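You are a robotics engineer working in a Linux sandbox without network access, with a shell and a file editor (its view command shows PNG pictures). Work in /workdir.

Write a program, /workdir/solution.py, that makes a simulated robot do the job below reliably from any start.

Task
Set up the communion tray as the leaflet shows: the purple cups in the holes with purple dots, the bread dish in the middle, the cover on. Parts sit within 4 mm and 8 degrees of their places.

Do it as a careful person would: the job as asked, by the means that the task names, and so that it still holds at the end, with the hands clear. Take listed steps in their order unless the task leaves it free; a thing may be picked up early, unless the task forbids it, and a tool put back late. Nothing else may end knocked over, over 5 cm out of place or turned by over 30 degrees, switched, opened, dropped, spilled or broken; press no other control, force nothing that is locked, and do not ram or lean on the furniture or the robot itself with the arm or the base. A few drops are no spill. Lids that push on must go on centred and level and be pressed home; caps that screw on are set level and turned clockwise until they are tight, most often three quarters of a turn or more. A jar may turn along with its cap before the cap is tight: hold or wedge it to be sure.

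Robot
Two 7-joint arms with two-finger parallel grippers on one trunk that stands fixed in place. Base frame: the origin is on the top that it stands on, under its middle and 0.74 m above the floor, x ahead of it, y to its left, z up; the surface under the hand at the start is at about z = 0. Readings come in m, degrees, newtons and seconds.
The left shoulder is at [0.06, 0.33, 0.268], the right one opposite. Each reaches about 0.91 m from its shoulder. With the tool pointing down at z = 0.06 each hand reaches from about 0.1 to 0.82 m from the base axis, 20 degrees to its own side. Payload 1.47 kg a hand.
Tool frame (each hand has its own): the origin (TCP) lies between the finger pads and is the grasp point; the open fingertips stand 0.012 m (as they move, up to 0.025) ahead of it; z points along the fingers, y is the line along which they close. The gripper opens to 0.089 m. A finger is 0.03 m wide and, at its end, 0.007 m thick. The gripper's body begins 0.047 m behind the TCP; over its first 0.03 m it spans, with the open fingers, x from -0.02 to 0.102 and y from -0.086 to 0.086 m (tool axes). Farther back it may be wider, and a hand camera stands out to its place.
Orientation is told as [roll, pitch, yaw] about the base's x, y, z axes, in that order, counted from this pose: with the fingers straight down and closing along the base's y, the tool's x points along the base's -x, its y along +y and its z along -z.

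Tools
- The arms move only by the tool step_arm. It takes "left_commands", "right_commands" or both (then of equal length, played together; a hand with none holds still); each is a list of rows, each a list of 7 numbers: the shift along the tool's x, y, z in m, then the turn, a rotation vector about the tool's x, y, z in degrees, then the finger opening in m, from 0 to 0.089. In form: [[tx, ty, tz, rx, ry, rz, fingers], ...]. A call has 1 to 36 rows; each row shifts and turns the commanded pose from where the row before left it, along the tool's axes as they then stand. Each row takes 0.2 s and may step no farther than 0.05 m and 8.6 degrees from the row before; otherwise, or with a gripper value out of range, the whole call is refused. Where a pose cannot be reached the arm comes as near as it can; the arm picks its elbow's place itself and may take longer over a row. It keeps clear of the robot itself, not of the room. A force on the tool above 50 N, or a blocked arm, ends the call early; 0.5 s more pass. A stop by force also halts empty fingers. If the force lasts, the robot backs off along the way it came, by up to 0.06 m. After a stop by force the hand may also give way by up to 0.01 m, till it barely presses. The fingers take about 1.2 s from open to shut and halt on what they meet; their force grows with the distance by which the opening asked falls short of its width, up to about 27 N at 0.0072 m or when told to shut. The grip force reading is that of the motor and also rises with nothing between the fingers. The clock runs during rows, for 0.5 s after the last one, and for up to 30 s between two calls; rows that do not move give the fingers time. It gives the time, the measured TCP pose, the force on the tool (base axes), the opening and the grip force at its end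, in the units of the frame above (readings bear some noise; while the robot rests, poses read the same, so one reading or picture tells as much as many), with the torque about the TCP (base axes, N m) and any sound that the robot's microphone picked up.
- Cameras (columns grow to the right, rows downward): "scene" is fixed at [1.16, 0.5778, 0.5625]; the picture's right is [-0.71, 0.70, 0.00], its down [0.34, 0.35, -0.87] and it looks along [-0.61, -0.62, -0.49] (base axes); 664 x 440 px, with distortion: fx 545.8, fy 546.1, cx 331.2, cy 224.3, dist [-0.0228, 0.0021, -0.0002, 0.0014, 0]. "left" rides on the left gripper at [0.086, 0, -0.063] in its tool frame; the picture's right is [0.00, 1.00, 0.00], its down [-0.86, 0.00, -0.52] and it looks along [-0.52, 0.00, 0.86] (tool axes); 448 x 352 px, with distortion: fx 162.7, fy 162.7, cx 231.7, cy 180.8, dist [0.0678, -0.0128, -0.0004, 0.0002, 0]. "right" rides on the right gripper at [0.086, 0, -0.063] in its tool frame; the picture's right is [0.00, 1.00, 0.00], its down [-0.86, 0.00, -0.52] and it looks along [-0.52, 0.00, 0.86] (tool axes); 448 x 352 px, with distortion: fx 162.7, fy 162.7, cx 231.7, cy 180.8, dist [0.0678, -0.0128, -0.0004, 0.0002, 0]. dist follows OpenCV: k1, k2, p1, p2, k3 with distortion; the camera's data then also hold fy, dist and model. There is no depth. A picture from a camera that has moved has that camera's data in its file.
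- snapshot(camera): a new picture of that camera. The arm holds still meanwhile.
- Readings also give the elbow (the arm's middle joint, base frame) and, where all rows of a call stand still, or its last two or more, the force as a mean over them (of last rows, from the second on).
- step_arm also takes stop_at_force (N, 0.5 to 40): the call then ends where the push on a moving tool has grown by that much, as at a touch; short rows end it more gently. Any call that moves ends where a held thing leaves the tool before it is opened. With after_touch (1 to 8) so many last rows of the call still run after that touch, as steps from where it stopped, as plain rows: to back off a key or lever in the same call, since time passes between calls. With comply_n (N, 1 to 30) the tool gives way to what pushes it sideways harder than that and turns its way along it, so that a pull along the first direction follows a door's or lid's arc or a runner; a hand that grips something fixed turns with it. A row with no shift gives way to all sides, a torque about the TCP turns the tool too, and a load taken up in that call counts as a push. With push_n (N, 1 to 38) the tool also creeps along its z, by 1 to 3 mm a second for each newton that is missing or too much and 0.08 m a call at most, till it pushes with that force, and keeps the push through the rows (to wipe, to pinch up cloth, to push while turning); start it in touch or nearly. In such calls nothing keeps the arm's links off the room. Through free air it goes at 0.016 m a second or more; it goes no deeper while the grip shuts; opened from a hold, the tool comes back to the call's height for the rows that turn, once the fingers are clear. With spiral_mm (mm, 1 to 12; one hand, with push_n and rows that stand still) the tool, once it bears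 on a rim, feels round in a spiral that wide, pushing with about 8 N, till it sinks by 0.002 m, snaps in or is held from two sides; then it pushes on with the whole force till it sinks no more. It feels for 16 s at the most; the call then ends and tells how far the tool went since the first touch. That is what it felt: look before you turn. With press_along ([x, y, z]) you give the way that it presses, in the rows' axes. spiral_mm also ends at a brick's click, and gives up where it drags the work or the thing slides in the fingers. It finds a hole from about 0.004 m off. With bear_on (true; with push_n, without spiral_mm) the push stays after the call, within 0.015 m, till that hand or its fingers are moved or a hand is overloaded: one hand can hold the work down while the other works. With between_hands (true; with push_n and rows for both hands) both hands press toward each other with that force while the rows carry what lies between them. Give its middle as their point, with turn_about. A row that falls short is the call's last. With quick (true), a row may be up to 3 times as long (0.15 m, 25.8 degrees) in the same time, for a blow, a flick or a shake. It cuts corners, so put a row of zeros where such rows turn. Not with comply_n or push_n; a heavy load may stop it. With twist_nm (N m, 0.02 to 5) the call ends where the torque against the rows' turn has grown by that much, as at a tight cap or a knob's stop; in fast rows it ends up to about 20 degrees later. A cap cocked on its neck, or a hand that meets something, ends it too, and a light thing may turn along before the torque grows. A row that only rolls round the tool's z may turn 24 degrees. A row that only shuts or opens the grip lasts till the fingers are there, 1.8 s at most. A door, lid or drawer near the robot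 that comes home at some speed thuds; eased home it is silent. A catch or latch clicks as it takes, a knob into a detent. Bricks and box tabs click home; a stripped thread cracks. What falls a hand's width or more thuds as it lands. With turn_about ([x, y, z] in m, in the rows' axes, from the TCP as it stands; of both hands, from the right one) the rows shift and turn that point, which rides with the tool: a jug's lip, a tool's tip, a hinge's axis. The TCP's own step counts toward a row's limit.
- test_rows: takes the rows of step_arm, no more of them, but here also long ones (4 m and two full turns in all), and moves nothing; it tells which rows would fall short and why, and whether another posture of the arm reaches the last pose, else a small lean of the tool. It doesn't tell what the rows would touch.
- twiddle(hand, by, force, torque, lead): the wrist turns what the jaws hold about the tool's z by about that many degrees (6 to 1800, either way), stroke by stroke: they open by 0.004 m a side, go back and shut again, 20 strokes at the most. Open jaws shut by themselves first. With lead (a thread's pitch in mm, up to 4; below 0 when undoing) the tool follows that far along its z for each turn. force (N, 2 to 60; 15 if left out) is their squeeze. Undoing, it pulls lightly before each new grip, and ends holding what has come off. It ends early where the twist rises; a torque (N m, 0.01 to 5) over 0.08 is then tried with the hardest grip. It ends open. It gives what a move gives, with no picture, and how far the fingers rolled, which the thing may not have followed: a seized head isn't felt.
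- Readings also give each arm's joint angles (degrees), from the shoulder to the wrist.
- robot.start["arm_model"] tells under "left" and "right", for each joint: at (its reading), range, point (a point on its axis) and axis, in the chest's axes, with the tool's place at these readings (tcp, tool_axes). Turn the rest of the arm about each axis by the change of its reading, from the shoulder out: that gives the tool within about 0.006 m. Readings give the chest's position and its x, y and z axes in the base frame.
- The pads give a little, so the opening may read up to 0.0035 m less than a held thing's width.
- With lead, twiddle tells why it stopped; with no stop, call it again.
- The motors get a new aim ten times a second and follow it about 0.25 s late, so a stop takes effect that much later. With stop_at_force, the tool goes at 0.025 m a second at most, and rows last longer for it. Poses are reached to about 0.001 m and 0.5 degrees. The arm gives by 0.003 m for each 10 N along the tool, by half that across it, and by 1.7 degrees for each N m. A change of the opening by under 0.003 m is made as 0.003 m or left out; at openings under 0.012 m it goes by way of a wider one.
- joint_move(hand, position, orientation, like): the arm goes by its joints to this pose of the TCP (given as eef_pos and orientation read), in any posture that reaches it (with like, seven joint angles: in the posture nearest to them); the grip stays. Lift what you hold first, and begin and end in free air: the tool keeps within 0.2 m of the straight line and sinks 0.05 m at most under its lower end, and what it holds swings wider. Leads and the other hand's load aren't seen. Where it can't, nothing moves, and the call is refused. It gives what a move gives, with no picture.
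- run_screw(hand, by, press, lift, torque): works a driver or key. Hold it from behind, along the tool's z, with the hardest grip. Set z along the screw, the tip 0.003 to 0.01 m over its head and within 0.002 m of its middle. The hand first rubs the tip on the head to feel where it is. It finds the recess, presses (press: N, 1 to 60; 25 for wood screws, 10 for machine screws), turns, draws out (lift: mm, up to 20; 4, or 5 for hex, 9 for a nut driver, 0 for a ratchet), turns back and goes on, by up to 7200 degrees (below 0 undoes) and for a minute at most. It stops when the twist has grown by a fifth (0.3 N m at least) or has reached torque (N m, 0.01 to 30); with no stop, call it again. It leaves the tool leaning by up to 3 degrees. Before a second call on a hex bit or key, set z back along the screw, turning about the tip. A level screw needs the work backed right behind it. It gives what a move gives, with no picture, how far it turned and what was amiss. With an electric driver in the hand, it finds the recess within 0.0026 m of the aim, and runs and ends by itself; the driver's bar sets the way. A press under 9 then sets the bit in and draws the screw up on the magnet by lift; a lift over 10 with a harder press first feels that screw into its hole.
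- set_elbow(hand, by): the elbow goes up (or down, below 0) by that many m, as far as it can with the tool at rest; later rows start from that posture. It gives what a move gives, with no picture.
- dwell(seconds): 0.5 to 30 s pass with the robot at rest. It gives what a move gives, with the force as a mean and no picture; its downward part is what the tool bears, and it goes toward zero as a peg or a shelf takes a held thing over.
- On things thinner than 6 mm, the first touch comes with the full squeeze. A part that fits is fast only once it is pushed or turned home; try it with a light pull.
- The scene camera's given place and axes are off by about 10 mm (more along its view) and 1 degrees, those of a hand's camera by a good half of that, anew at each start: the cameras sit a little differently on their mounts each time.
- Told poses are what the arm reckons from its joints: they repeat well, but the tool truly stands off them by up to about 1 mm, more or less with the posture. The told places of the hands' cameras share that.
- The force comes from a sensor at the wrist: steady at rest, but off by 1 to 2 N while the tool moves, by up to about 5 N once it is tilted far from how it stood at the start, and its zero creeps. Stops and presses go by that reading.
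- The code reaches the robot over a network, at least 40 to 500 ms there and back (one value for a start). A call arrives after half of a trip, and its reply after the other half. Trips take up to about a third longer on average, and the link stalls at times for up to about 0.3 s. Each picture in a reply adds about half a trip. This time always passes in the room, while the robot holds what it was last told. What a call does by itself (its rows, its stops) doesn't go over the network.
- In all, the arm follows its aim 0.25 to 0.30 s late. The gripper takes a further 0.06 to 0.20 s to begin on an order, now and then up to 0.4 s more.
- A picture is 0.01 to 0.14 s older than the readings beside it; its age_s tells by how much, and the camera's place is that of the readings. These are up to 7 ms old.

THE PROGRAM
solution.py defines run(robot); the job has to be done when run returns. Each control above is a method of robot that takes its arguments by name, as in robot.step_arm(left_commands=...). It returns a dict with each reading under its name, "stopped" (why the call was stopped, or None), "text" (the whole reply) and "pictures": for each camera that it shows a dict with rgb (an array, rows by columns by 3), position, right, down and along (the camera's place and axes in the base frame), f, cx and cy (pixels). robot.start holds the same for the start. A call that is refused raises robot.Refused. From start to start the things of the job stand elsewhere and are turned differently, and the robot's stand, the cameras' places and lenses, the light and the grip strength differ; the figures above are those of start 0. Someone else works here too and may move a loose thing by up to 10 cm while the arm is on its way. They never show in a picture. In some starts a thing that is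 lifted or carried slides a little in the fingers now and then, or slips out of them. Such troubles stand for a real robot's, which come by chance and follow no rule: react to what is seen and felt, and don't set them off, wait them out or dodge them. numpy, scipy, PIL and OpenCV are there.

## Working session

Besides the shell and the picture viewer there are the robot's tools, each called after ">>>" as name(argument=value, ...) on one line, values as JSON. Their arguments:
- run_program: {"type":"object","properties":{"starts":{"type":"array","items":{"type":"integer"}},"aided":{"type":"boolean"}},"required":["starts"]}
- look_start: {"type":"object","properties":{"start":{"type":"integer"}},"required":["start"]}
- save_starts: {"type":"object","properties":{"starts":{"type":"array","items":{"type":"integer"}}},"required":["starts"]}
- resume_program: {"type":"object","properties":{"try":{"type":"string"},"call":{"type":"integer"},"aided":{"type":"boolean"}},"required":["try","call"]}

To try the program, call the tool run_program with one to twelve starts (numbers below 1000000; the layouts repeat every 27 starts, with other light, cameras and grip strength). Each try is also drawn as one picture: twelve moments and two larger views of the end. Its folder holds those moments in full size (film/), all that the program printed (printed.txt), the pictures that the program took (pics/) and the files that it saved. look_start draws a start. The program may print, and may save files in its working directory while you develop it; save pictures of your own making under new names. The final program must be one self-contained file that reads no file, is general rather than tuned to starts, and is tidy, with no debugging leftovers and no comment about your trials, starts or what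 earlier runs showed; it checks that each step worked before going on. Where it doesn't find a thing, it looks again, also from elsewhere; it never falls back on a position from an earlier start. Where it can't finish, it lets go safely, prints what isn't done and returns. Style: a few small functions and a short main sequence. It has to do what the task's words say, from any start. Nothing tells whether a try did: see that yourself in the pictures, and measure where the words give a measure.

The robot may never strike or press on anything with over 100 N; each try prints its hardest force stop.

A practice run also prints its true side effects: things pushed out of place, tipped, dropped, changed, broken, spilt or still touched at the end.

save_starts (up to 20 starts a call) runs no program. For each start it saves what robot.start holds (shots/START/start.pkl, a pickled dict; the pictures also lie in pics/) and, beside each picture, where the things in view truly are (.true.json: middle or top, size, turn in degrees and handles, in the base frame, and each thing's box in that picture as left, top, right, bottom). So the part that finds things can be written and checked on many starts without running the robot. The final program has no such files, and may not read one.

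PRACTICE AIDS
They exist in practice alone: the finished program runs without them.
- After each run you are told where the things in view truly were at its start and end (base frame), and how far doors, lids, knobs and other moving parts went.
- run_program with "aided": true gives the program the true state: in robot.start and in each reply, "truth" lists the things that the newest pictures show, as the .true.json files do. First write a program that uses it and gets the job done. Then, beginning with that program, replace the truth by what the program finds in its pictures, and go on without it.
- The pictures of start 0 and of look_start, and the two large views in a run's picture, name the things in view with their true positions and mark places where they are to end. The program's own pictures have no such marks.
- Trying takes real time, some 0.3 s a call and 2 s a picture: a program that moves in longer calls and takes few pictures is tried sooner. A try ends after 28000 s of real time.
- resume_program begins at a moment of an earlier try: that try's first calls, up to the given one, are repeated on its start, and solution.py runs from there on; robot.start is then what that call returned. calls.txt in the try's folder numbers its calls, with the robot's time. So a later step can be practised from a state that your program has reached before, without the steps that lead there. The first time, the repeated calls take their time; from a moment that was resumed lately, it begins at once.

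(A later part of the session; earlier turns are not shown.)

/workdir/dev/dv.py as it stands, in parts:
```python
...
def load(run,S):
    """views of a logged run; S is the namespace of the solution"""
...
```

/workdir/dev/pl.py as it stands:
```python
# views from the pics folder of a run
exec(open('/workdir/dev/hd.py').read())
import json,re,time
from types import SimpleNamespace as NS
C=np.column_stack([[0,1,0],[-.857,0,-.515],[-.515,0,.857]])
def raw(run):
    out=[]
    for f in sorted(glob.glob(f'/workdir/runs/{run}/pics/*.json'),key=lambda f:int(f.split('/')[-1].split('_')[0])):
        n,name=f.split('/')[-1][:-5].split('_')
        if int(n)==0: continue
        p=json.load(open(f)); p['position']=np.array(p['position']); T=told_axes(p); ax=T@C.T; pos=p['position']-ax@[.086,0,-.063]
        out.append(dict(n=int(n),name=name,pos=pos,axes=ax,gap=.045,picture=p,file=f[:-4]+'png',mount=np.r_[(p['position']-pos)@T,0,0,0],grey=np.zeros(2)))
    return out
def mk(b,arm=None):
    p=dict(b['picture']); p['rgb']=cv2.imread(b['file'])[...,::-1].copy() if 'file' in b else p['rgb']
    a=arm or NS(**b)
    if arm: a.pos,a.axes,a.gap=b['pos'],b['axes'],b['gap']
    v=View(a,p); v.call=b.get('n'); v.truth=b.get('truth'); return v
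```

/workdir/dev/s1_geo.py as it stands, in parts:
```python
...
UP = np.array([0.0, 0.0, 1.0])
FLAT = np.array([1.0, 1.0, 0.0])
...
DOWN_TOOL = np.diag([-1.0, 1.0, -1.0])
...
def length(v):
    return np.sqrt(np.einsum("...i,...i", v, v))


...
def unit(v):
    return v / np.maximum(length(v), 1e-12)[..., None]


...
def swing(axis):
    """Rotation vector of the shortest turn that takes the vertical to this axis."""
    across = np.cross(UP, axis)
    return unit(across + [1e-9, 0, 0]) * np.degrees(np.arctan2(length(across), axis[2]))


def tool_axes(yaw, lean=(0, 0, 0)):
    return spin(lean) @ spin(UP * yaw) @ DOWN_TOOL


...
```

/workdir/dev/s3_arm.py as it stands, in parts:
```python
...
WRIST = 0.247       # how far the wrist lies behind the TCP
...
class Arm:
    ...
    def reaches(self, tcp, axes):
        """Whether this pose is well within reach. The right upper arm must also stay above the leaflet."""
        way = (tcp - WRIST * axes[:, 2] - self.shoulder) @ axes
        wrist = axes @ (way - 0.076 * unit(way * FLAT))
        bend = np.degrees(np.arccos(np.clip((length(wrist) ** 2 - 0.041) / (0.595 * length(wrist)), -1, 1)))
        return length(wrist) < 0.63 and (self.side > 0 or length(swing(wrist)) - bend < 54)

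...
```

```bash
cd /workdir; cat dev/log.py; ls runs | tail -20; tail -60 runs/021_start7/log.txt | cut -c1-260
```

```text
import pickle as _pk, sys as _sys, traceback as _tb, time as _time
_F = open('log.txt', 'w'); _LOG = []; _S = {'truth': [], 'clock': 0}
def _w(*a): print(f"{_S['clock']:6.1f} #{len(_LOG)}", *a, file=_F, flush=True)
def _near(p):
    T = [o for o in _S['truth'] if p.kind.name.split()[-1] in o['name'].split()[-1]]
    if not T: return ''
    o = min(T, key=lambda o: length(o['centre'] - p.middle))
    c = p.point(UP * {'cup':-.019,'bread dish':-.016,'tray':-.014,'insert':.0065,'cover':-.042}[p.kind.name])
    return f" d{((c - o['centre']) * 1000).round(1)} t{o['tilt']} y{o['yaw']}" if length(c - o['centre']) < .03 else ' FALSE'
def _d(x):
    if isinstance(x, Part): return f"<{x.colour or ''} {x.kind.name} {x.middle.round(4)} t{x.tilt:.0f} b{bearing(x.axis if x.tilt > 20 else x.axes[:, 0]):.0f}{_near(x)}>"
    if isinstance(x, Arm): return x.name
    if isinstance(x, np.ndarray): return str(x.round(4)) if x.size < 7 else 'M'
    if isinstance(x, (list, tuple)): return '[' + ' '.join(map(_d, x[:16])) + ']'
    if isinstance(x, float): return f'{x:.3f}'
    if isinstance(x, View): return f'v{x.call}'
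    return str(x) if isinstance(x, (int, str, bool, type(None))) else ''
class _Log:
    def __init__(s, robot):
        s.r = robot; s.start = robot.start; s.Refused = robot.Refused; _LOG.append(('start', {}, {a: b for a, b in robot.start.items() if a != 'pictures'})); s.known = list(robot.start.get('truth') or [])
    def __getattr__(s, name):
        def call(**k):
            out = getattr(s.r, name)(**k); _LOG.append((name, k, {a: b for a, b in out.items() if a not in ('pictures', 'text')})); _S['clock'] = out.get('clock', _S['clock'])
            if name == 'snapshot' and out.get('truth') is not None: _S['truth'] = out['truth']
            if name == 'joint_move': _w('  joint_move', out[k['hand'] + '_joint angles'])
            if out.get('stopped') and 'as much as was asked' not in out['stopped']: _w('  STOP', out['stopped'][:150])
            if 'sound' in out.get('text', ''): _w('  SOUND', [l for l in out['text'].split('\n') if 'sound' in l])
            return out
        return call
def _wrap(owner, name, before=False, only=None):
    f = owner[name] if isinstance(owner, dict) else getattr(owner, name)
    def g(*a, **k):
        who = _sys._getframe(1).f_code.co_name
        if only and who not in only: return f(*a, **k)
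        if before: _w(name, _d(a))
        r = f(*a, **k)
        if who == 'check_grip' and name == 'fit': _w('   prior', _near(a[1]))
        if not before: _w(' ', who + '.' + name, _d([x for x in a if isinstance(x, (Arm, list, np.ndarray)) and name != 'ranked'][:2]), '->', _d(r[:1] if name == 'ranked' else r))
        return r
    if isinstance(owner, dict): owner[name] = g
    else: setattr(owner, name, g)
_G = globals()
for _n in ('pick', 'place', 'shift', 'recover', 'put_back'): _wrap(Job, _n, True)
for _n in ('best_grasp',): _wrap(Job, _n, only=('pick',))
for _n in ('free_spot',): _wrap(Job, _n)
_wrap(Map, 'polished', only=('find', 'inspect'))
_wrap(Job, 'sits')
_wrap(_G, 'calibrate')
_wrap(_G, 'fit', only=('check_grip', 'pick'))
_wrap(_G, 'best_fit', only=('check_grip', 'follow'))
_snap, _feel, _grip, _move, _survey, _holes, _init = Arm.snap, Arm.feel, Arm.grip, Arm.move, Job.survey, Job.check_holes, Mishap.__init__
def _snap2(s):
    _LOG.append(('mount', s.name, (s.mount, s.grey))); v = _snap(s); v.call = len(_LOG) - 1; return v
def _feel2(s, pos, force=3):
    r = _feel(s, pos, force); _w('  feel', r, ((s.pos - pos) * 1000).round(1), 'z', s.pos[2]); return r
def _grip2(s, o):
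    try: _grip(s, o)
    finally: _w('  grip', round(o, 4), s.gap, s.readings[s.name + '_finger_force'], s.readings[s.name + '_ft_force'])
def _move2(s, pos, axes=None, **k):
    try: _move(s, pos, axes, **k)
    finally:
        j = s.readings[s.name + '_joint angles']
        if length(s.pos - pos) > .004 or abs(j[2]) > 80 or abs(j[4]) > 100 or abs(j[6]) > 168 or (s.side < 0 and j[1] > 47): _w('  MOVE', s.name, pos.round(3), ((s.pos - pos) * 1000).round(1), j)
def _survey2(s):
    _S['s0'] = len(_LOG); _survey(s); r = s.loose
    if True:
        keep = _S['truth']; _S['truth'] = [o for c in _LOG[-140:] if c[0] == 'snapshot' for o in c[2].get('truth') or []]
        _w('survey\n' + '\n'.join('           ' + _d(p) for p in r))
        T = {}
        for o in [o for c in _LOG[_S['s0']:] if c[0] == 'snapshot' for o in c[2].get('truth') or []]:
            if any(k in o['name'] for k in ('n cup', 'dish', 'cover')): T[o['name'], tuple(np.round(o['centre'], 2))] = o
        for o in T.values():
            if not any(length(p.middle - o['centre']) < .012 for p in r + s.filled()): _w('MISSED', o['name'], o['centre'], o['tilt'], 'from tray', apart(np.array(o['centre']), s.tray.pos).round(3))
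        _S['truth'] = keep
    return r
def _holes2(s, views, holes):
    r = _holes(s, views, holes); _w('  holes', len(s.filled()), _S.pop('sup', None), *([_d(s.insert), _d(s.tray)] if len(holes) > 1 else []), 'MISFITS ' + _d(r) if r else ''); return r
_occ = occupant
def occupant(views, seat):
    r = _occ(views, seat); _S.setdefault('sup', []).append(f'{r[0]:.2f}{r[1].colour[0]}'); return r
_sup = support
def support(views, part):
    r = _sup(views, part)
    if _sys._getframe(1).f_code.co_name in ('pick', 'follow'): _w('    support', round(r, 2))
    return r
def _init2(s, *a):
    _init(s, *a); _w('MISHAP', *a)
Arm.snap, Arm.feel, Arm.grip, Arm.move, Job.survey, Job.check_holes, Mishap.__init__ = _snap2, _feel2, _grip2, _move2, _survey2, _holes2, _init2
_strays = Job.strays
def _strays2(s, arm):
    t = _time.process_time(); r = _strays(s, arm); _w('  strays', round(_time.process_time() - t, 1), _d(sorted(r, key=lambda p: -p[0])[:3])); return r
Job.strays = _strays2
_DROPS = {}  #INJECT
_carry = Job.carry
def _carry2(s, arm, tcp, axes):
    kind = arm.held.kind; rng = _S.setdefault('rng', np.random.default_rng(int(abs(s.tray.pos).sum() * 1e6)))
    key = arm.held.colour if kind is CUP else kind.name; chance, left = _DROPS.get(key, (0, 0))
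    if _sys._getframe(1).f_code.co_name != 'place' or left <= 0 or rng.random() > chance: return _carry(s, arm, tcp, axes)
    _DROPS[key] = chance, left - 1
    def travel(pos, axes):
        arm.rise(pos[2]); rows = arm.rows(pos, axes, 0.04); stride = length(pos - arm.pos) / len(rows)
        d = rng.uniform(0, .2 if kind in (INSERT, COVER) else .11); k = int(np.clip(len(rows) - d / stride, 0, len(rows) - 1))
        for r in rows[k:]: r[6] = arm.gap + .015
        arm.held = None; arm.step(rows[:k + 3]); arm.grip(arm.opening); _w('INJECTED', kind.name, round(d, 3))
        raise Mishap('dropped')
    arm.travel = travel
    try: _carry(s, arm, tcp, axes)
    finally: del arm.travel
Job.carry = _carry2
_run = run
def run(robot):
    L = _Log(robot)
    try:
        _run(L)
    except Exception:
        _w(_tb.format_exc()); raise
    finally:
        import resource; _w('cpu', _time.process_time(), 'MB', resource.getrusage(0).ru_maxrss // 1000)
        _pk.dump(_LOG, open('log.pkl', 'wb'))
019_start14
019_start15
019_start2
019_start3
019_start4
019_start5
019_start7
019_start9
020_start0
020_start13
020_start2
020_start4
020_start7
020_start9
021_start0
021_start1
021_start10
021_start4
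021_start6
021_start7
2501.5 #1875 shift [ right <white cup [ 0.7214 -0.1107  0.013 ] t85 b-33 d[-0.6  0.3 -0. ] t84 y59.0>]
2501.5 #1875   shift.free_spot [right] -> [[ 0.5005 -0.3325  0.006 ] ]
2501.5 #1875 pick [ right <white cup [ 0.7214 -0.1107  0.013 ] t85 b-33 d[-0.6  0.3 -0. ] t84 y59.0>]
2507.7 #1881   inspect.polished [] -> [0.789 <white cup [ 0.7214 -0.1111  0.0146] t84 b-34 d[-0.6 -0.1  1.6] t84 y59.0>]
2507.7 #1881   pick.best_grasp [right] -> [0.040 [ 0.7346 -0.12    0.029 ] M]
2512.6 #1885   pick.fit [[v1877 v1880 v1884]] -> <white cup [ 0.7215 -0.111   0.0131] t85 b-34 d[-0.5  0.   0.1] t84 y59.0>
2512.6 #1885     support 0.74
2512.6 #1885     support 0.77
2516.5 #1887   feel True [-5.5 -1.8  8.5] z 0.0356
2516.5 #1887 MISHAP the fingers met something on the way to the cup
2516.5 #1887 recover []
2590.1 #1946   find.polished [] -> [0.822 < tray [ 0.5402 -0.0392  0.0142] t0 b0 d[ 1.2 -0.2  0.2] t0 y3.0>]
2590.1 #1946   find.polished [] -> [0.251 < tray [0.5188 0.001  0.014 ] t0 b0 FALSE>]
2590.1 #1946   find.polished [] -> [0.240 < tray [0.5607 0.002  0.014 ] t0 b0 FALSE>]
2601.4 #1955   holes 11 ['0.73p', '0.65w', '0.66w', '0.70p', '0.81w', '0.75w', '0.79p', '0.11w', '0.76w', '0.78p', '0.79w', '0.63w', '0.13w'] < insert [ 0.5398 -0.0403  0.0195] t0 b0 d[-0.2 -0.3  0.5] t0 y180.0> < tray [ 0.5393 -0.0392  0.0142] t0 b0 d[ 0.3 -0
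2601.4 #1955 survey
           <gold bread dish [ 0.6629 -0.3966  0.022 ] t1 b-0 d[-0.1  0.4  0. ] t0 y-104.0>
           <gold cover [0.4452 0.306  0.0541] t1 b87 d[-0.7 -1.   1.1] t0 y88.0>
           <white cup [ 0.7214 -0.1106  0.0135] t86 b-34 d[-0.6  0.4  0.5] t84 y59.0>
2607.0 #1956 shift [ right <white cup [ 0.7214 -0.1106  0.0135] t86 b-34 d[-0.6  0.4  0.5] t84 y59.0>]
2607.0 #1956   shift.free_spot [right] -> [[ 0.4954 -0.3278  0.006 ] ]
2607.0 #1956 pick [ right <white cup [ 0.7214 -0.1106  0.0135] t86 b-34 d[-0.6  0.4  0.5] t84 y59.0>]
2612.9 #1962   inspect.polished [] -> [0.780 <white cup [ 0.7219 -0.1114  0.0129] t84 b-34 d[-0.1 -0.4 -0.1] t84 y59.0>]
2612.9 #1962   pick.best_grasp [right] -> [0.041 [ 0.7351 -0.1203  0.0275] M]
2618.9 #1966   pick.fit [[v1958 v1961 v1965]] -> <white cup [ 0.7216 -0.1113  0.0133] t85 b-34 d[-0.4 -0.3  0.3] t84 y59.0>
2618.9 #1966     support 0.77
2618.9 #1966     support 0.77
2623.1 #1968   feel True [-4.3 -1.9  8.5] z 0.0359
2623.1 #1968 MISHAP the fingers met something on the way to the cup
2623.1 #1968 recover []
2698.8 #2027   find.polished [] -> [0.840 < tray [ 0.5394 -0.0395  0.0143] t0 b0 d[ 0.4 -0.5  0.3] t0 y3.0>]
2698.8 #2027   find.polished [] -> [0.276 < tray [ 0.568  -0.057   0.0139] t0 b0 FALSE>]
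2698.8 #2027   find.polished [] -> [0.250 < tray [0.5169 0.0018 0.0139] t0 b0 FALSE>]
2711.5 #2035   joint_move [35.2, 26.0, 1.5, 93.8, -0.6, 59.8, -33.0]
2711.5 #2037   holes 11 ['0.75p', '0.66w', '0.69w', '0.73p', '0.77w', '0.75w', '0.81p', '0.10w', '0.75w', '0.76p', '0.80w', '0.62w', '0.13w'] < insert [ 0.5398 -0.0402  0.0195] t0 b0 d[-0.2 -0.2  0.5] t0 y180.0> < tray [ 0.5392 -0.0393  0.0143] t0 b0 d[ 0.2 -0
2711.5 #2037 survey
           <gold bread dish [ 0.6629 -0.3966  0.0217] t2 b-0 d[-0.1  0.4 -0.3] t0 y-104.0>
           <gold cover [0.4449 0.3062 0.0536] t1 b87 d[-1.  -0.8  0.6] t0 y88.0>
           <white cup [ 0.7213 -0.1109  0.0131] t85 b-33 d[-0.7  0.1  0.1] t84 y59.0>
2717.2 #2038 shift [ right <white cup [ 0.7213 -0.1109  0.0131] t85 b-33 d[-0.7  0.1  0.1] t84 y59.0>]
2717.2 #2038   shift.free_spot [right] -> [[ 0.5005 -0.3325  0.006 ] ]
2717.2 #2038 pick [ right <white cup [ 0.7213 -0.1109  0.0131] t85 b-33 d[-0.7  0.1  0.1] t84 y59.0>]
2724.1 #2044   inspect.polished [] -> [0.778 <white cup [ 0.7213 -0.111   0.0132] t84 b-34 d[-0.7  0.   0.2] t84 y59.0>]
2724.1 #2044   pick.best_grasp [right] -> [0.040 [ 0.7346 -0.1199  0.0276] M]
2730.0 #2048   pick.fit [[v2040 v2043 v2047]] -> <white cup [ 0.7212 -0.111   0.0125] t85 b-33 d[-0.8  0.  -0.5] t84 y59.0>
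2730.0 #2048     support 0.76
2730.0 #2048     support 0.77
2734.1 #2050   feel True [-5.  -1.4  9.3] z 0.0358
2734.1 #2050 MISHAP the fingers met something on the way to the cup
2734.1 #2050 recover []
2762.9 #2077   joint_move [-14.4, 33.7, -0.1, 78.4, 0.3, 68.2, -14.7]
2812.7 #2110   find.polished [] -> [0.825 < tray [ 0.5407 -0.0385  0.0142] t0 b0 d[1.7 0.5 0.2] t0 y3.0>]
2812.7 #2110   find.polished [] -> [0.258 < tray [0.5174 0.0028 0.0139] t0 b0 FALSE>]
2812.7 #2110   find.polished [] -> [0.248 < tray [ 0.5685 -0.0587  0.0139] t0 b0 FALSE>]
2824.1 #2119   holes 11 ['0.75p', '0.66w', '0.63w', '0.71p', '0.79w', '0.74w', '0.81p', '0.09w', '0.75w', '0.77p', '0.81w', '0.62w', '0.13w'] < insert [ 0.5396 -0.0407  0.0195] t0 b0 d[-0.4 -0.7  0.5] t0 y180.0> < tray [ 0.5392 -0.0396  0.0142] t0 b0 d[ 0.2 -0
2824.1 #2119 survey
           <gold bread dish [ 0.6629 -0.397   0.0225] t1 b-0 d[-0.1  0.   0.5] t0 y-104.0>
           <gold cover [0.4445 0.3058 0.0535] t1 b88 d[-1.5 -1.2  0.5] t0 y88.0>
           <white cup [ 0.7216 -0.1113  0.0126] t85 b-33 d[-0.4 -0.3 -0.4] t84 y59.0>
2830.4 #2120 cpu 424.200906962 MB 435
```

```bash
cd /workdir; cat dev/pl2.py; cat dev/fin.py; cat dev/ed.py
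```

```text
# views with truth from a light log and the pics folder
exec(open('/workdir/dev/pl.py').read())
def shots(run):
    L=pickle.load(open(f'/workdir/runs/{run}/log.pkl','rb')); R=raw(run); st=dict(L[0][2]); M={}; B={}; k=0
    for i,(name,a,out) in enumerate(L[1:],1):
        if name=='snapshot':
            b=R[k]; k+=1; h=a['camera']; assert b['name']==h
            pos=np.array(st[h+'_eef_pos']); ax=Rotation.from_euler('xyz',st[h+'_orientation'],degrees=True).as_matrix()@DOWN_TOOL
            assert length(pos-b['pos'])<.02,(i,pos,b['pos'])
            b.update(pos=pos,axes=ax,gap=st[h+'_finger_gap'],mount=M[h][0],grey=M[h][1],truth=out.get('truth'),n=i); B[i]=b
        elif name=='mount': M[a]=out
        else: st.update(out)
    return B
def overlay(v,parts,zoom=2):
    im=cv2.resize(v.picture['rgb'][...,::-1],None,fx=zoom,fy=zoom,interpolation=cv2.INTER_CUBIC).copy()
    for p,c in zip(parts,((0,0,255),(0,255,0),(255,0,0),(0,255,255))*9):
        uv,n,w=v.trace(p,p.lines(v.eye))
        for q in uv[w>0]: cv2.circle(im,tuple(np.round((q+.5)*zoom).astype(int).tolist()),1,c,-1)
    return im
def tile(ims,cols):
    ims=ims+[0*ims[0]]*(-len(ims)%cols); cv2.imwrite('/workdir/v/a.png',np.vstack([np.hstack(ims[i:i+cols]) for i in range(0,len(ims),cols)]))
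# true final state of the cups and the dish from an aided log
import pickle,sys,glob,numpy as np
for d in sorted(glob.glob(f'/workdir/runs/{sys.argv[1]}_*')):
    L=pickle.load(open(d+'/log.pkl','rb')); S=[c[2]['truth'] for c in L if c[0]=='snapshot' and c[2].get('truth')]
    full=[t for t in S if any('insert' in o['name'] for o in t) and sum('n cup' in o['name'] and o['centre'][2]<.03 for o in t)>=12]
    t=full[-1]; ins=[o for o in t if 'insert' in o['name']][0]; c=np.array(ins['centre']); tray=[o for o in t if 'n tray' in o['name']][0]
    H=[c[:2]+.07*np.array([np.cos(a),np.sin(a)]) for a in np.radians(ins['yaw']+30*np.arange(12))]
    cups=[o for o in t if 'n cup' in o['name']]; dish=[o for o in t if 'dish' in o['name']]
    cov=[o for s in S for o in s if 'cover' in o['name']][-1]
    print(d[-12:],'cups off %.1f'%max(1000*min(np.linalg.norm(h-o['centre'][:2]) for h in H) for o in cups),'tilt',max(o['tilt'] for o in cups),'z',max(o['centre'][2] for o in cups),
      '| dish',[('%.1f'%(1000*np.linalg.norm(c[:2]-o['centre'][:2])),o['tilt'],o['centre'][2]) for o in dish],'| insert',ins['yaw'],'%.1f'%(1000*np.linalg.norm(c[:2]-tray['centre'][:2])),'| cover',cov['yaw'],cov['tilt'],'%.1f'%(1000*np.linalg.norm(np.subtract(cov['centre'],tray['centre'])[:2])))
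def sub(f,*pairs):
    f='/workdir/dev/'+f; s=open(f).read()
    for a,b in zip(pairs[::2],pairs[1::2]):
        assert s.count(a)==1,(f,a,s.count(a))
        s=s.replace(a,b)
    open(f,'w').write(s)
```

```bash
cd /workdir; cat dev/pl.py; cat > /tmp/r1.py <<'E'
exec(open('/workdir/dev/s1_geo.py').read()+open('/workdir/dev/s2_vis.py').read()+open('/workdir/dev/s3_arm.py').read())
class A(Arm):
    def __init__(s,name):
        s.name=name; s.side=1 if name=='left' else -1; s.shoulder=np.array([0.06,0.33*s.side,0.268])
arm=A('right')
for p in ([.7346,-.12,.027],[.7214,-.111,.024],[.72,-.3,.05],[.72,-.45,.05],[.68,-.11,.03],[.76,-.11,.03],[.66,-.02,.03]):
    p=np.array(p); print(p)
    leans = np.outer(range(0, 31, 3), np.cross(unit((p - arm.shoulder) * FLAT), UP))
    for l in leans:
        axes=tool_axes(0,l)
        way = (p - WRIST * axes[:, 2] - arm.shoulder) @ axes
        wrist = axes @ (way - 0.076 * unit(way * FLAT))
        bend = np.degrees(np.arccos(np.clip((length(wrist) ** 2 - 0.041) / (0.595 * length(wrist)), -1, 1)))
        print('   ',length(l).round(), length(wrist).round(3), (length(swing(wrist))-bend).round(1), arm.reaches(p,axes))
E
python3 /tmp/r1.py | head -60
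```

```text
# views from the pics folder of a run
exec(open('/workdir/dev/hd.py').read())
import json,re,time
from types import SimpleNamespace as NS
C=np.column_stack([[0,1,0],[-.857,0,-.515],[-.515,0,.857]])
def raw(run):
    out=[]
    for f in sorted(glob.glob(f'/workdir/runs/{run}/pics/*.json'),key=lambda f:int(f.split('/')[-1].split('_')[0])):
        n,name=f.split('/')[-1][:-5].split('_')
        if int(n)==0: continue
        p=json.load(open(f)); p['position']=np.array(p['position']); T=told_axes(p); ax=T@C.T; pos=p['position']-ax@[.086,0,-.063]
        out.append(dict(n=int(n),name=name,pos=pos,axes=ax,gap=.045,picture=p,file=f[:-4]+'png',mount=np.r_[(p['position']-pos)@T,0,0,0],grey=np.zeros(2)))
    return out
def mk(b,arm=None):
    p=dict(b['picture']); p['rgb']=cv2.imread(b['file'])[...,::-1].copy() if 'file' in b else p['rgb']
    a=arm or NS(**b)
    if arm: a.pos,a.axes,a.gap=b['pos'],b['axes'],b['gap']
    v=View(a,p); v.call=b.get('n'); v.truth=b.get('truth'); return v
[ 0.7346 -0.12    0.027 ]
    0.0 0.631 71.3 False
    3.0 0.618 67.8 False
    6.0 0.605 64.9 False
    9.0 0.593 62.5 False
    12.0 0.581 60.6 False
    15.0 0.57 59.0 False
    18.0 0.559 57.7 False
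    21.0 0.548 56.7 False
    24.0 0.539 55.9 False
    27.0 0.53 55.5 False
    30.0 0.521 55.2 False
[ 0.7214 -0.111   0.024 ]
    0.0 0.621 68.5 False
    3.0 0.608 65.4 False
    6.0 0.595 62.8 False
    9.0 0.583 60.7 False
    12.0 0.571 58.9 False
    15.0 0.56 57.5 False
    18.0 0.549 56.3 False
    21.0 0.539 55.4 False
    24.0 0.529 54.7 False
    27.0 0.52 54.3 False
    30.0 0.512 54.2 False
[ 0.72 -0.3   0.05]
    0.0 0.585 57.2 False
    3.0 0.572 54.8 False
    6.0 0.56 52.8 True
    9.0 0.547 51.1 True
    12.0 0.535 49.6 True
    15.0 0.523 48.3 True
    18.0 0.512 47.3 True
    21.0 0.501 46.5 True
    24.0 0.491 46.0 True
    27.0 0.482 45.7 True
    30.0 0.473 45.6 True
[ 0.72 -0.45  0.05]
    0.0 0.596 59.5 False
    3.0 0.583 57.0 False
    6.0 0.57 54.8 False
    9.0 0.557 52.9 True
    12.0 0.545 51.4 True
    15.0 0.533 50.0 True
    18.0 0.522 48.9 True
    21.0 0.512 48.1 True
    24.0 0.501 47.5 True
    27.0 0.492 47.2 True
    30.0 0.483 47.0 True
[ 0.68 -0.11  0.03]
    0.0 0.582 58.4 False
    3.0 0.569 56.2 False
    6.0 0.556 54.3 False
    9.0 0.544 52.6 True
    12.0 0.532 51.2 True
    15.0 0.521 50.1 True
    18.0 0.51 49.2 True
    21.0 0.5 48.5 True
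    24.0 0.49 48.1 True
    27.0 0.481 47.9 True
    30.0 0.473 48.0 True
```

View /workdir/start0/pics/000_scene.png

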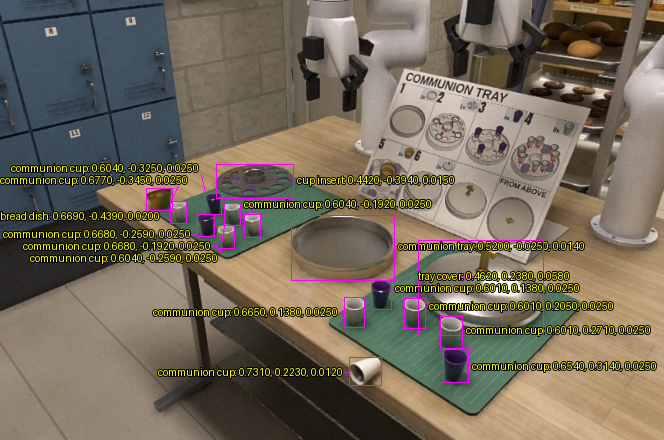

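```bash
cd /workdir; grep -h "MOVE right" runs/0*/log.txt | sed 's/.*MOVE right//' | python3 -c "
import sys,re
R=[]
for l in sys.stdin:
    m=re.findall(r'\[([^\]]*)\]',l)
    j=[float(x) for x in m[2].split(',')]; e=[float(x) for x in m[1].split()]; p=[float(x) for x in m[0].split()]
    if j[1]>49: R.append((j[1],j[0],j[2],p,e))
for r in sorted(R)[::-1][:50]: print(r)
"; grep -h "STOP" runs/0*/log.txt | cut -c1-170 | sed 's/^ *[0-9.]* #[0-9]*//' | sort | uniq -c | sort -rn | head; ls shots | head -80 | tr '\n' ' '; cat shots/0/pics/000_scene.true.json | python3 -c "
import json,sys
for o in json.load(sys.stdin):
    print(o)" | cut -c1-250
```

```text
(68.8, 38.1, -111.9, [0.47, -0.46, 0.26], [-15.1, -125.8, -4.4])
(68.4, 59.4, 8.4, [0.405, 0.304, 0.16], [-0.5, -13.3, 0.7])
(68.1, 59.1, 7.6, [0.409, 0.297, 0.16], [-0.5, -8.7, 0.4])
(67.2, 61.2, -4.3, [0.411, 0.297, 0.161], [-0.5, -9.3, 0.3])
(66.3, 62.2, -7.8, [0.411, 0.299, 0.161], [-1.0, -11.8, -0.2])
(58.7, 46.8, 21.8, [0.446, 0.254, 0.115], [0.6, 0.2, 0.5])
(58.0, 47.9, 21.9, [0.446, 0.254, 0.156], [0.5, -0.8, -0.4])
(57.7, 47.8, 21.8, [0.446, 0.254, 0.156], [-1.0, -0.3, -0.4])
(54.7, -19.7, 36.0, [0.681, -0.098, 0.113], [0.0, 2.0, 3.5])
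      5    STOP stopped in row 2 (right hand): the arm was blocked (upper arm on something outside); the commanded pose is now the measured one
      2    STOP stopped in row 9 (right hand): the arm was blocked (upper arm on something outside); the commanded pose is now the measured one
      2    STOP stopped in row 2 (right hand): the held thing left the tool; the commanded pose is now the measured one
      1    STOP stopped in row 8 (right hand): the arm was blocked (upper arm on something outside); the commanded pose is now the measured one
      1    STOP stopped in row 6 (left hand): the held thing left the tool; the commanded pose is now the measured one
      1    STOP stopped in row 3 (left hand): the held thing left the tool; the commanded pose is now the measured one
      1    STOP stopped in row 19 (right hand): the held thing left the tool; the commanded pose is now the measured one
      1    STOP stopped in row 15 (right hand): the held thing left the tool; the commanded pose is now the measured one
      1    STOP stopped in row 12 (left hand): the held thing left the tool; the commanded pose is now the measured one
      1    STOP stopped in row 11 (right hand): the arm was blocked; the commanded pose is now the measured one
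0 1 10 11 12 13 14 15 16 17 18 19 2 3 4 5 6 7 8 9 time_s
things
```

```bash
cd /workdir; cat > /tmp/b1.py <<'E'
import pickle,glob,numpy as np,os,subprocess
for f in sorted(glob.glob('/workdir/runs/*/log.txt')):
    if 'blocked' in open(f).read():
        p=f[:-3]+'pkl'
        if not os.path.exists(p): print('nopkl',f); continue
        if os.path.getsize(p)>4e8: print('big',f); continue
        L=pickle.load(open(p,'rb'))
        for c in L:
            if isinstance(c[2],dict) and 'blocked' in str(c[2].get('stopped')):
                o=c[2]; print(f[14:-8],o['right_eef_pos'],o['right_joint angles'],o['right_elbow'])
        del L
E
python3 /tmp/b1.py; python3 - <<'E'
import json,glob
for s in range(20):
    for o in json.load(open(f'/workdir/shots/{s}/pics/000_scene.true.json'))['things']:
        if not any(k in o['name'] for k in ('cup','dish','cover','n tray')): print(s,o)
E
grep -l . runs/021_start7/*.txt; head -50 runs/021_start7/printed.txt
```

```text
013_start5 [0.6806, -0.0961, 0.1161] [-19.7, 54.7, 36.0, 80.0, 36.6, 59.3, -113.1] [0.3192, -0.3901, 0.402]
013_start6 [0.4549, -0.5858, 0.2556] [38.1, 68.8, -111.9, 108.3, 62.3, 101.6, 176.1] [0.2989, -0.204, 0.3922]
018_start15 [0.3467, -0.4033, 0.1404] [-26.1, -38.7, 13.2, 168.5, 15.6, 38.4, 2.2] [-0.0629, -0.2558, 0.529]
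018_start15 [0.3439, -0.4028, 0.1424] [-22.8, -38.8, 8.7, 168.2, 11.6, 39.7, 5.1] [-0.0692, -0.267, 0.529]
018_start15 [0.3415, -0.403, 0.1754] [-20.3, -43.1, 4.4, 164.6, 7.6, 48.0, 7.8] [-0.0911, -0.2701, 0.5179]
018_start5 [0.3868, -0.3769, 0.1395] [-13.4, -29.8, 6.3, 164.8, 5.2, 31.0, 10.6] [-0.0369, -0.3012, 0.548]
018_start5 [0.3858, -0.377, 0.1439] [-13.4, -30.6, 6.1, 164.2, 5.2, 32.9, 10.7] [-0.0402, -0.3009, 0.547]
018_start5 [0.3918, -0.3855, 0.1449] [-14.1, -28.5, 5.0, 162.4, 4.9, 33.0, 9.6] [-0.0299, -0.3031, 0.5511]
018_start5 [0.3905, -0.3859, 0.1674] [-14.1, -31.4, 4.6, 159.9, 4.7, 39.2, 9.7] [-0.044, -0.3, 0.545]
runs/021_start7/calls.txt
runs/021_start7/log.txt
runs/021_start7/printed.txt
Not as planned: the cup is not where it was.
Not as planned: dropped.
Not as planned: dropped.
Not as planned: dropped.
Not as planned: dropped.
Not as planned: the fingers met something on the way to the cup.
Not as planned: the fingers met something on the way to the cup.
Not as planned: the fingers met something on the way to the cup.
Not as planned: the fingers met something on the way to the cup.
Not as planned: the fingers met something on the way to the cup.
Not as planned: the fingers met something on the way to the cup.
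Not as planned: the fingers met something on the way to the cup.
Not as planned: the fingers met something on the way to the cup.
Not as planned: the fingers met something on the way to the cup.
Not as planned: the fingers met something on the way to the cup.
Not as planned: the fingers met something on the way to the cup.
Not as planned: the fingers met something on the way to the cup.
Not done: the white cups in their holes; the bread dish in the middle; the cover on
```

```bash
cd /workdir; cat > /tmp/b2.py <<'E'
exec(open('/workdir/dev/s1_geo.py').read())
import pickle,glob
R=[]
for f in sorted(glob.glob('/workdir/runs/02[01]*/log.pkl')):
    L=pickle.load(open(f,'rb'))
    for c in L:
        if c[0] in('step_arm',) and 'right_commands' in c[1]:
            o=c[2]; tcp=np.array(o['right_eef_pos']); axes=Rotation.from_euler('xyz',o['right_orientation'],degrees=True).as_matrix()@DOWN_TOOL
            sh=np.array([.06,-.33,.268])
            way = (tcp - .247 * axes[:, 2] - sh) @ axes
            wrist = axes @ (way - 0.076 * unit(way * FLAT))
            bend = np.degrees(np.arccos(np.clip((length(wrist) ** 2 - 0.041) / (0.595 * length(wrist)), -1, 1)))
            R.append([length(swing(wrist))-bend,*o['right_joint angles'][:4],*tcp,length(swing(-axes[:,2])),int(f.split('start')[1].split('/')[0]),length(wrist)])
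R=np.array(R); np.set_printoptions(suppress=True,linewidth=200,precision=2)
S=R[R[:,0]>45]; S=S[np.argsort(-S[:,0])]
print(S[::max(1,len(S)//45)])
print(R[np.argsort(-R[:,2])[:10]])
E
python3 /tmp/b2.py; python3 - <<'E'
import pickle
s=pickle.load(open('/workdir/shots/7/start.pkl','rb')); 
for j in s['arm_model']['right']['joints'] if 'joints' in s['arm_model']['right'] else [s['arm_model']['right']]: print(j)
E
```

```text
[[ 67.44  59.1   68.1    7.6   21.9    0.41   0.29   0.16   0.1    2.     0.65]
 [ 64.47  46.5   59.3   21.7   50.9    0.45   0.25   0.1    0.14   2.     0.63]
 [ 62.45  47.8   57.7   21.8   43.6    0.45   0.25   0.16   0.14   2.     0.64]
 [ 53.49  22.8   45.4   -4.9   97.4    0.73  -0.12   0.04  30.16   7.     0.52]
 [ 53.34  20.6   45.    -3.    97.8    0.73  -0.12   0.04  29.79   7.     0.52]
 [ 53.31  16.7   44.9    0.4   98.2    0.73  -0.12   0.04  30.02   7.     0.51]
 [ 53.08   8.9   44.9    4.3   80.7    0.69  -0.2    0.06   0.2    1.     0.57]
 [ 52.53 -16.8   44.4    5.7   82.5    0.68  -0.47   0.05   0.22   7.     0.56]
 [ 52.27 -23.3   44.7   13.    84.5    0.67  -0.44   0.04  10.1    0.     0.56]
 [ 51.89  -4.1   43.5   -2.2   97.4    0.74  -0.41   0.03  23.72  13.     0.52]
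 [ 50.77 -24.8   43.8   16.2   87.2    0.67  -0.46   0.04   0.14  13.     0.55]
 [ 50.52  45.1   43.1   10.2   66.7    0.47   0.15   0.15   8.51   2.     0.6 ]
 [ 50.02  20.1   41.6   -2.5  101.2    0.72  -0.12   0.05  30.08   7.     0.5 ]
 [ 49.97  16.2   41.5    1.   101.3    0.72  -0.12   0.05  30.24   7.     0.5 ]
 [ 49.95  21.7   41.6   -3.9  100.8    0.72  -0.12   0.05  29.87   7.     0.51]
 [ 49.87  19.7   41.5   -2.2  100.9    0.72  -0.12   0.05  30.     7.     0.5 ]
 [ 49.82  22.4   41.6   -4.5  101.1    0.72  -0.12   0.05  30.27   7.     0.5 ]
 [ 49.68  23.7   41.6   -5.8  100.9    0.72  -0.12   0.05  30.     7.     0.5 ]
 [ 49.59  45.4   42.7   16.8   73.9    0.45   0.26   0.15  12.05   2.     0.59]
 [ 49.5   24.1   41.4   -6.1  100.8    0.72  -0.12   0.06  30.23   7.     0.5 ]
 [ 49.27  49.3   41.7   11.    73.5    0.45   0.26   0.15  11.95   2.     0.59]
 [ 49.07  44.5   41.5   10.2   69.2    0.47   0.14   0.15   8.54   2.     0.6 ]
 [ 48.97  17.6   41.6  -14.6   87.7    0.68  -0.26   0.06   0.5    9.     0.55]
 [ 48.95 -20.2   40.7    6.4   90.     0.65  -0.46   0.04   8.66   2.     0.54]
 [ 48.79  10.9   40.4   -1.4  103.6    0.73  -0.22   0.05  30.03  13.     0.5 ]
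 [ 48.73  21.7   40.9    2.4   69.7    0.66  -0.07   0.16   0.1    7.     0.6 ]
 [ 48.61  25.4   40.7   -3.4   70.3    0.66  -0.07   0.16   0.36   7.     0.59]
 [ 48.48   2.2   41.    13.    88.4    0.67  -0.2    0.06   0.14   7.     0.55]
 [ 48.4   16.7   40.2   -5.2   89.3    0.66  -0.2    0.05   0.1    6.     0.54]
 [ 48.26  -5.2   40.7   12.5   89.2    0.68  -0.28   0.06   0.4    6.     0.54]
 [ 48.18   2.2   39.9   -3.4   96.9    0.73  -0.34   0.05  18.04   2.     0.52]
 [ 47.93 -24.2   40.3   12.8   91.9    0.64  -0.44   0.04   9.51   6.     0.54]
 [ 47.79  -2.2   40.5   14.6   84.5    0.68  -0.23   0.09   0.1    4.     0.56]
 [ 47.49  21.7   39.6   10.1   90.6    0.59  -0.03   0.06   0.32   0.     0.54]
 [ 47.37   4.    39.1    4.    90.7    0.67  -0.25   0.06   0.32   0.     0.54]
 [ 47.05 -23.8   39.5   13.7   82.9    0.67  -0.44   0.1   10.11   0.     0.56]
 [ 46.96   6.1   38.6    0.5   91.5    0.67  -0.26   0.06   0.1    0.     0.54]
 [ 46.77  -0.6   38.5   -3.4   86.4    0.68  -0.37   0.09   0.42   4.     0.55]
 [ 46.69  14.2   38.5   -4.4   91.5    0.66  -0.22   0.06   0.1   10.     0.54]
 [ 46.62  10.2   38.3    1.7   92.5    0.66  -0.21   0.05   0.22   2.     0.53]
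 [ 46.53  22.1   38.7    0.8   66.8    0.66  -0.08   0.2    0.22  13.     0.6 ]
 [ 46.45 -15.4   38.3    7.4   87.4    0.67  -0.43   0.08   0.28   4.     0.55]
 [ 46.41  16.4   38.9    9.7   67.     0.66  -0.08   0.2    0.2   13.     0.6 ]
 [ 46.18 -19.1   35.8  -10.2  119.7    0.5   -0.34   0.03  65.9    9.     0.41]
 [ 46.11  26.3   38.4   -5.8   67.6    0.66  -0.08   0.2    0.     2.     0.6 ]
 [ 46.    -5.6   38.4   13.3   87.7    0.68  -0.28   0.09   0.14   6.     0.55]
 [ 45.83  17.7   38.5   15.1   93.6    0.58  -0.03   0.05   0.45   4.     0.53]
 [ 45.81  25.3   37.4    2.    93.8    0.6   -0.06   0.05   0.1   10.     0.53]
 [ 45.74  25.    37.9   -3.7   68.2    0.66  -0.08   0.2    0.36  13.     0.6 ]
 [ 45.58 -24.7   37.9   13.    90.9    0.64  -0.45   0.07   9.51   6.     0.54]
 [ 45.47  16.5   37.4    3.5   72.1    0.67  -0.12   0.18   0.3    4.     0.59]
 [ 45.37  24.    37.1    5.2   94.4    0.59  -0.05   0.06   0.41   1.     0.53]
 [ 45.28  23.2   37.4   -6.3   72.3    0.67  -0.12   0.18   0.14   7.     0.59]
 [ 45.15   3.5   36.9    4.5   89.3    0.67  -0.25   0.09   0.22   0.     0.54]]
[[ 67.4   59.4   68.4    8.4   21.4    0.4    0.29   0.16   0.14   2.     0.65]
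 [ 67.44  59.1   68.1    7.6   21.9    0.41   0.29   0.16   0.1    2.     0.65]
 [ 67.17  61.2   67.2   -4.3   23.3    0.41   0.29   0.16   0.32   2.     0.65]
 [ 67.32  62.2   66.3   -7.8   25.1    0.41   0.29   0.16   0.     2.     0.65]
 [ 64.47  46.5   59.3   21.7   50.9    0.45   0.25   0.1    0.14   2.     0.63]
 [ 64.47  46.5   59.3   21.7   50.9    0.45   0.25   0.1    0.14   2.     0.63]
 [ 63.84  46.8   58.7   21.8   48.7    0.45   0.25   0.12   0.14   2.     0.63]
 [ 62.62  47.9   58.    21.9   43.2    0.45   0.25   0.16   0.42   2.     0.64]
 [ 62.45  47.8   57.7   21.8   43.6    0.45   0.25   0.16   0.14   2.     0.64]
 [ 44.42 -75.4   48.6   50.7  124.2    0.5   -0.34   0.05  66.     2.     0.41]]
{'at': [60.56, -22.55, -21.81, 118.21, -8.24, 82.97, -138.72], 'range': [[-175.0, 175.0], [-116.0, 118.0], [-175.0, 175.0], [-3.0, 181.0], [-175.0, 175.0], [-95.0, 178.0], [-175.0, 175.0]], 'point': [[0.06, -0.33, 0.0], [0.06, -0.33, 0.0], [0.0048, -0.4279, 0.2706], [0.0439, -0.3982, 0.2893], [0.3137, -0.176, 0.3234], [0.3137, -0.176, 0.3234], [0.3707, -0.1259, 0.2263]], 'axis': [[0.0, 0.0, 1.0], [-0.8709, 0.4915, 0.0], [-0.1885, -0.334, 0.9236], [-0.6399, 0.7551, 0.1425], [0.7456, 0.655, -0.1228], [-0.66, 0.7513, 0.0002], [-0.0004, -0.0002, -1.0]], 'slides': [False, False, False, False, False, False, False], 'tcp': [0.3707, -0.1259, 0.0765], 'tool_axes': [[-1.0, -0.0003, 0.0004], [-0.0003, 1.0, -0.0002], [-0.0004, -0.0002, -1.0]]}
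```

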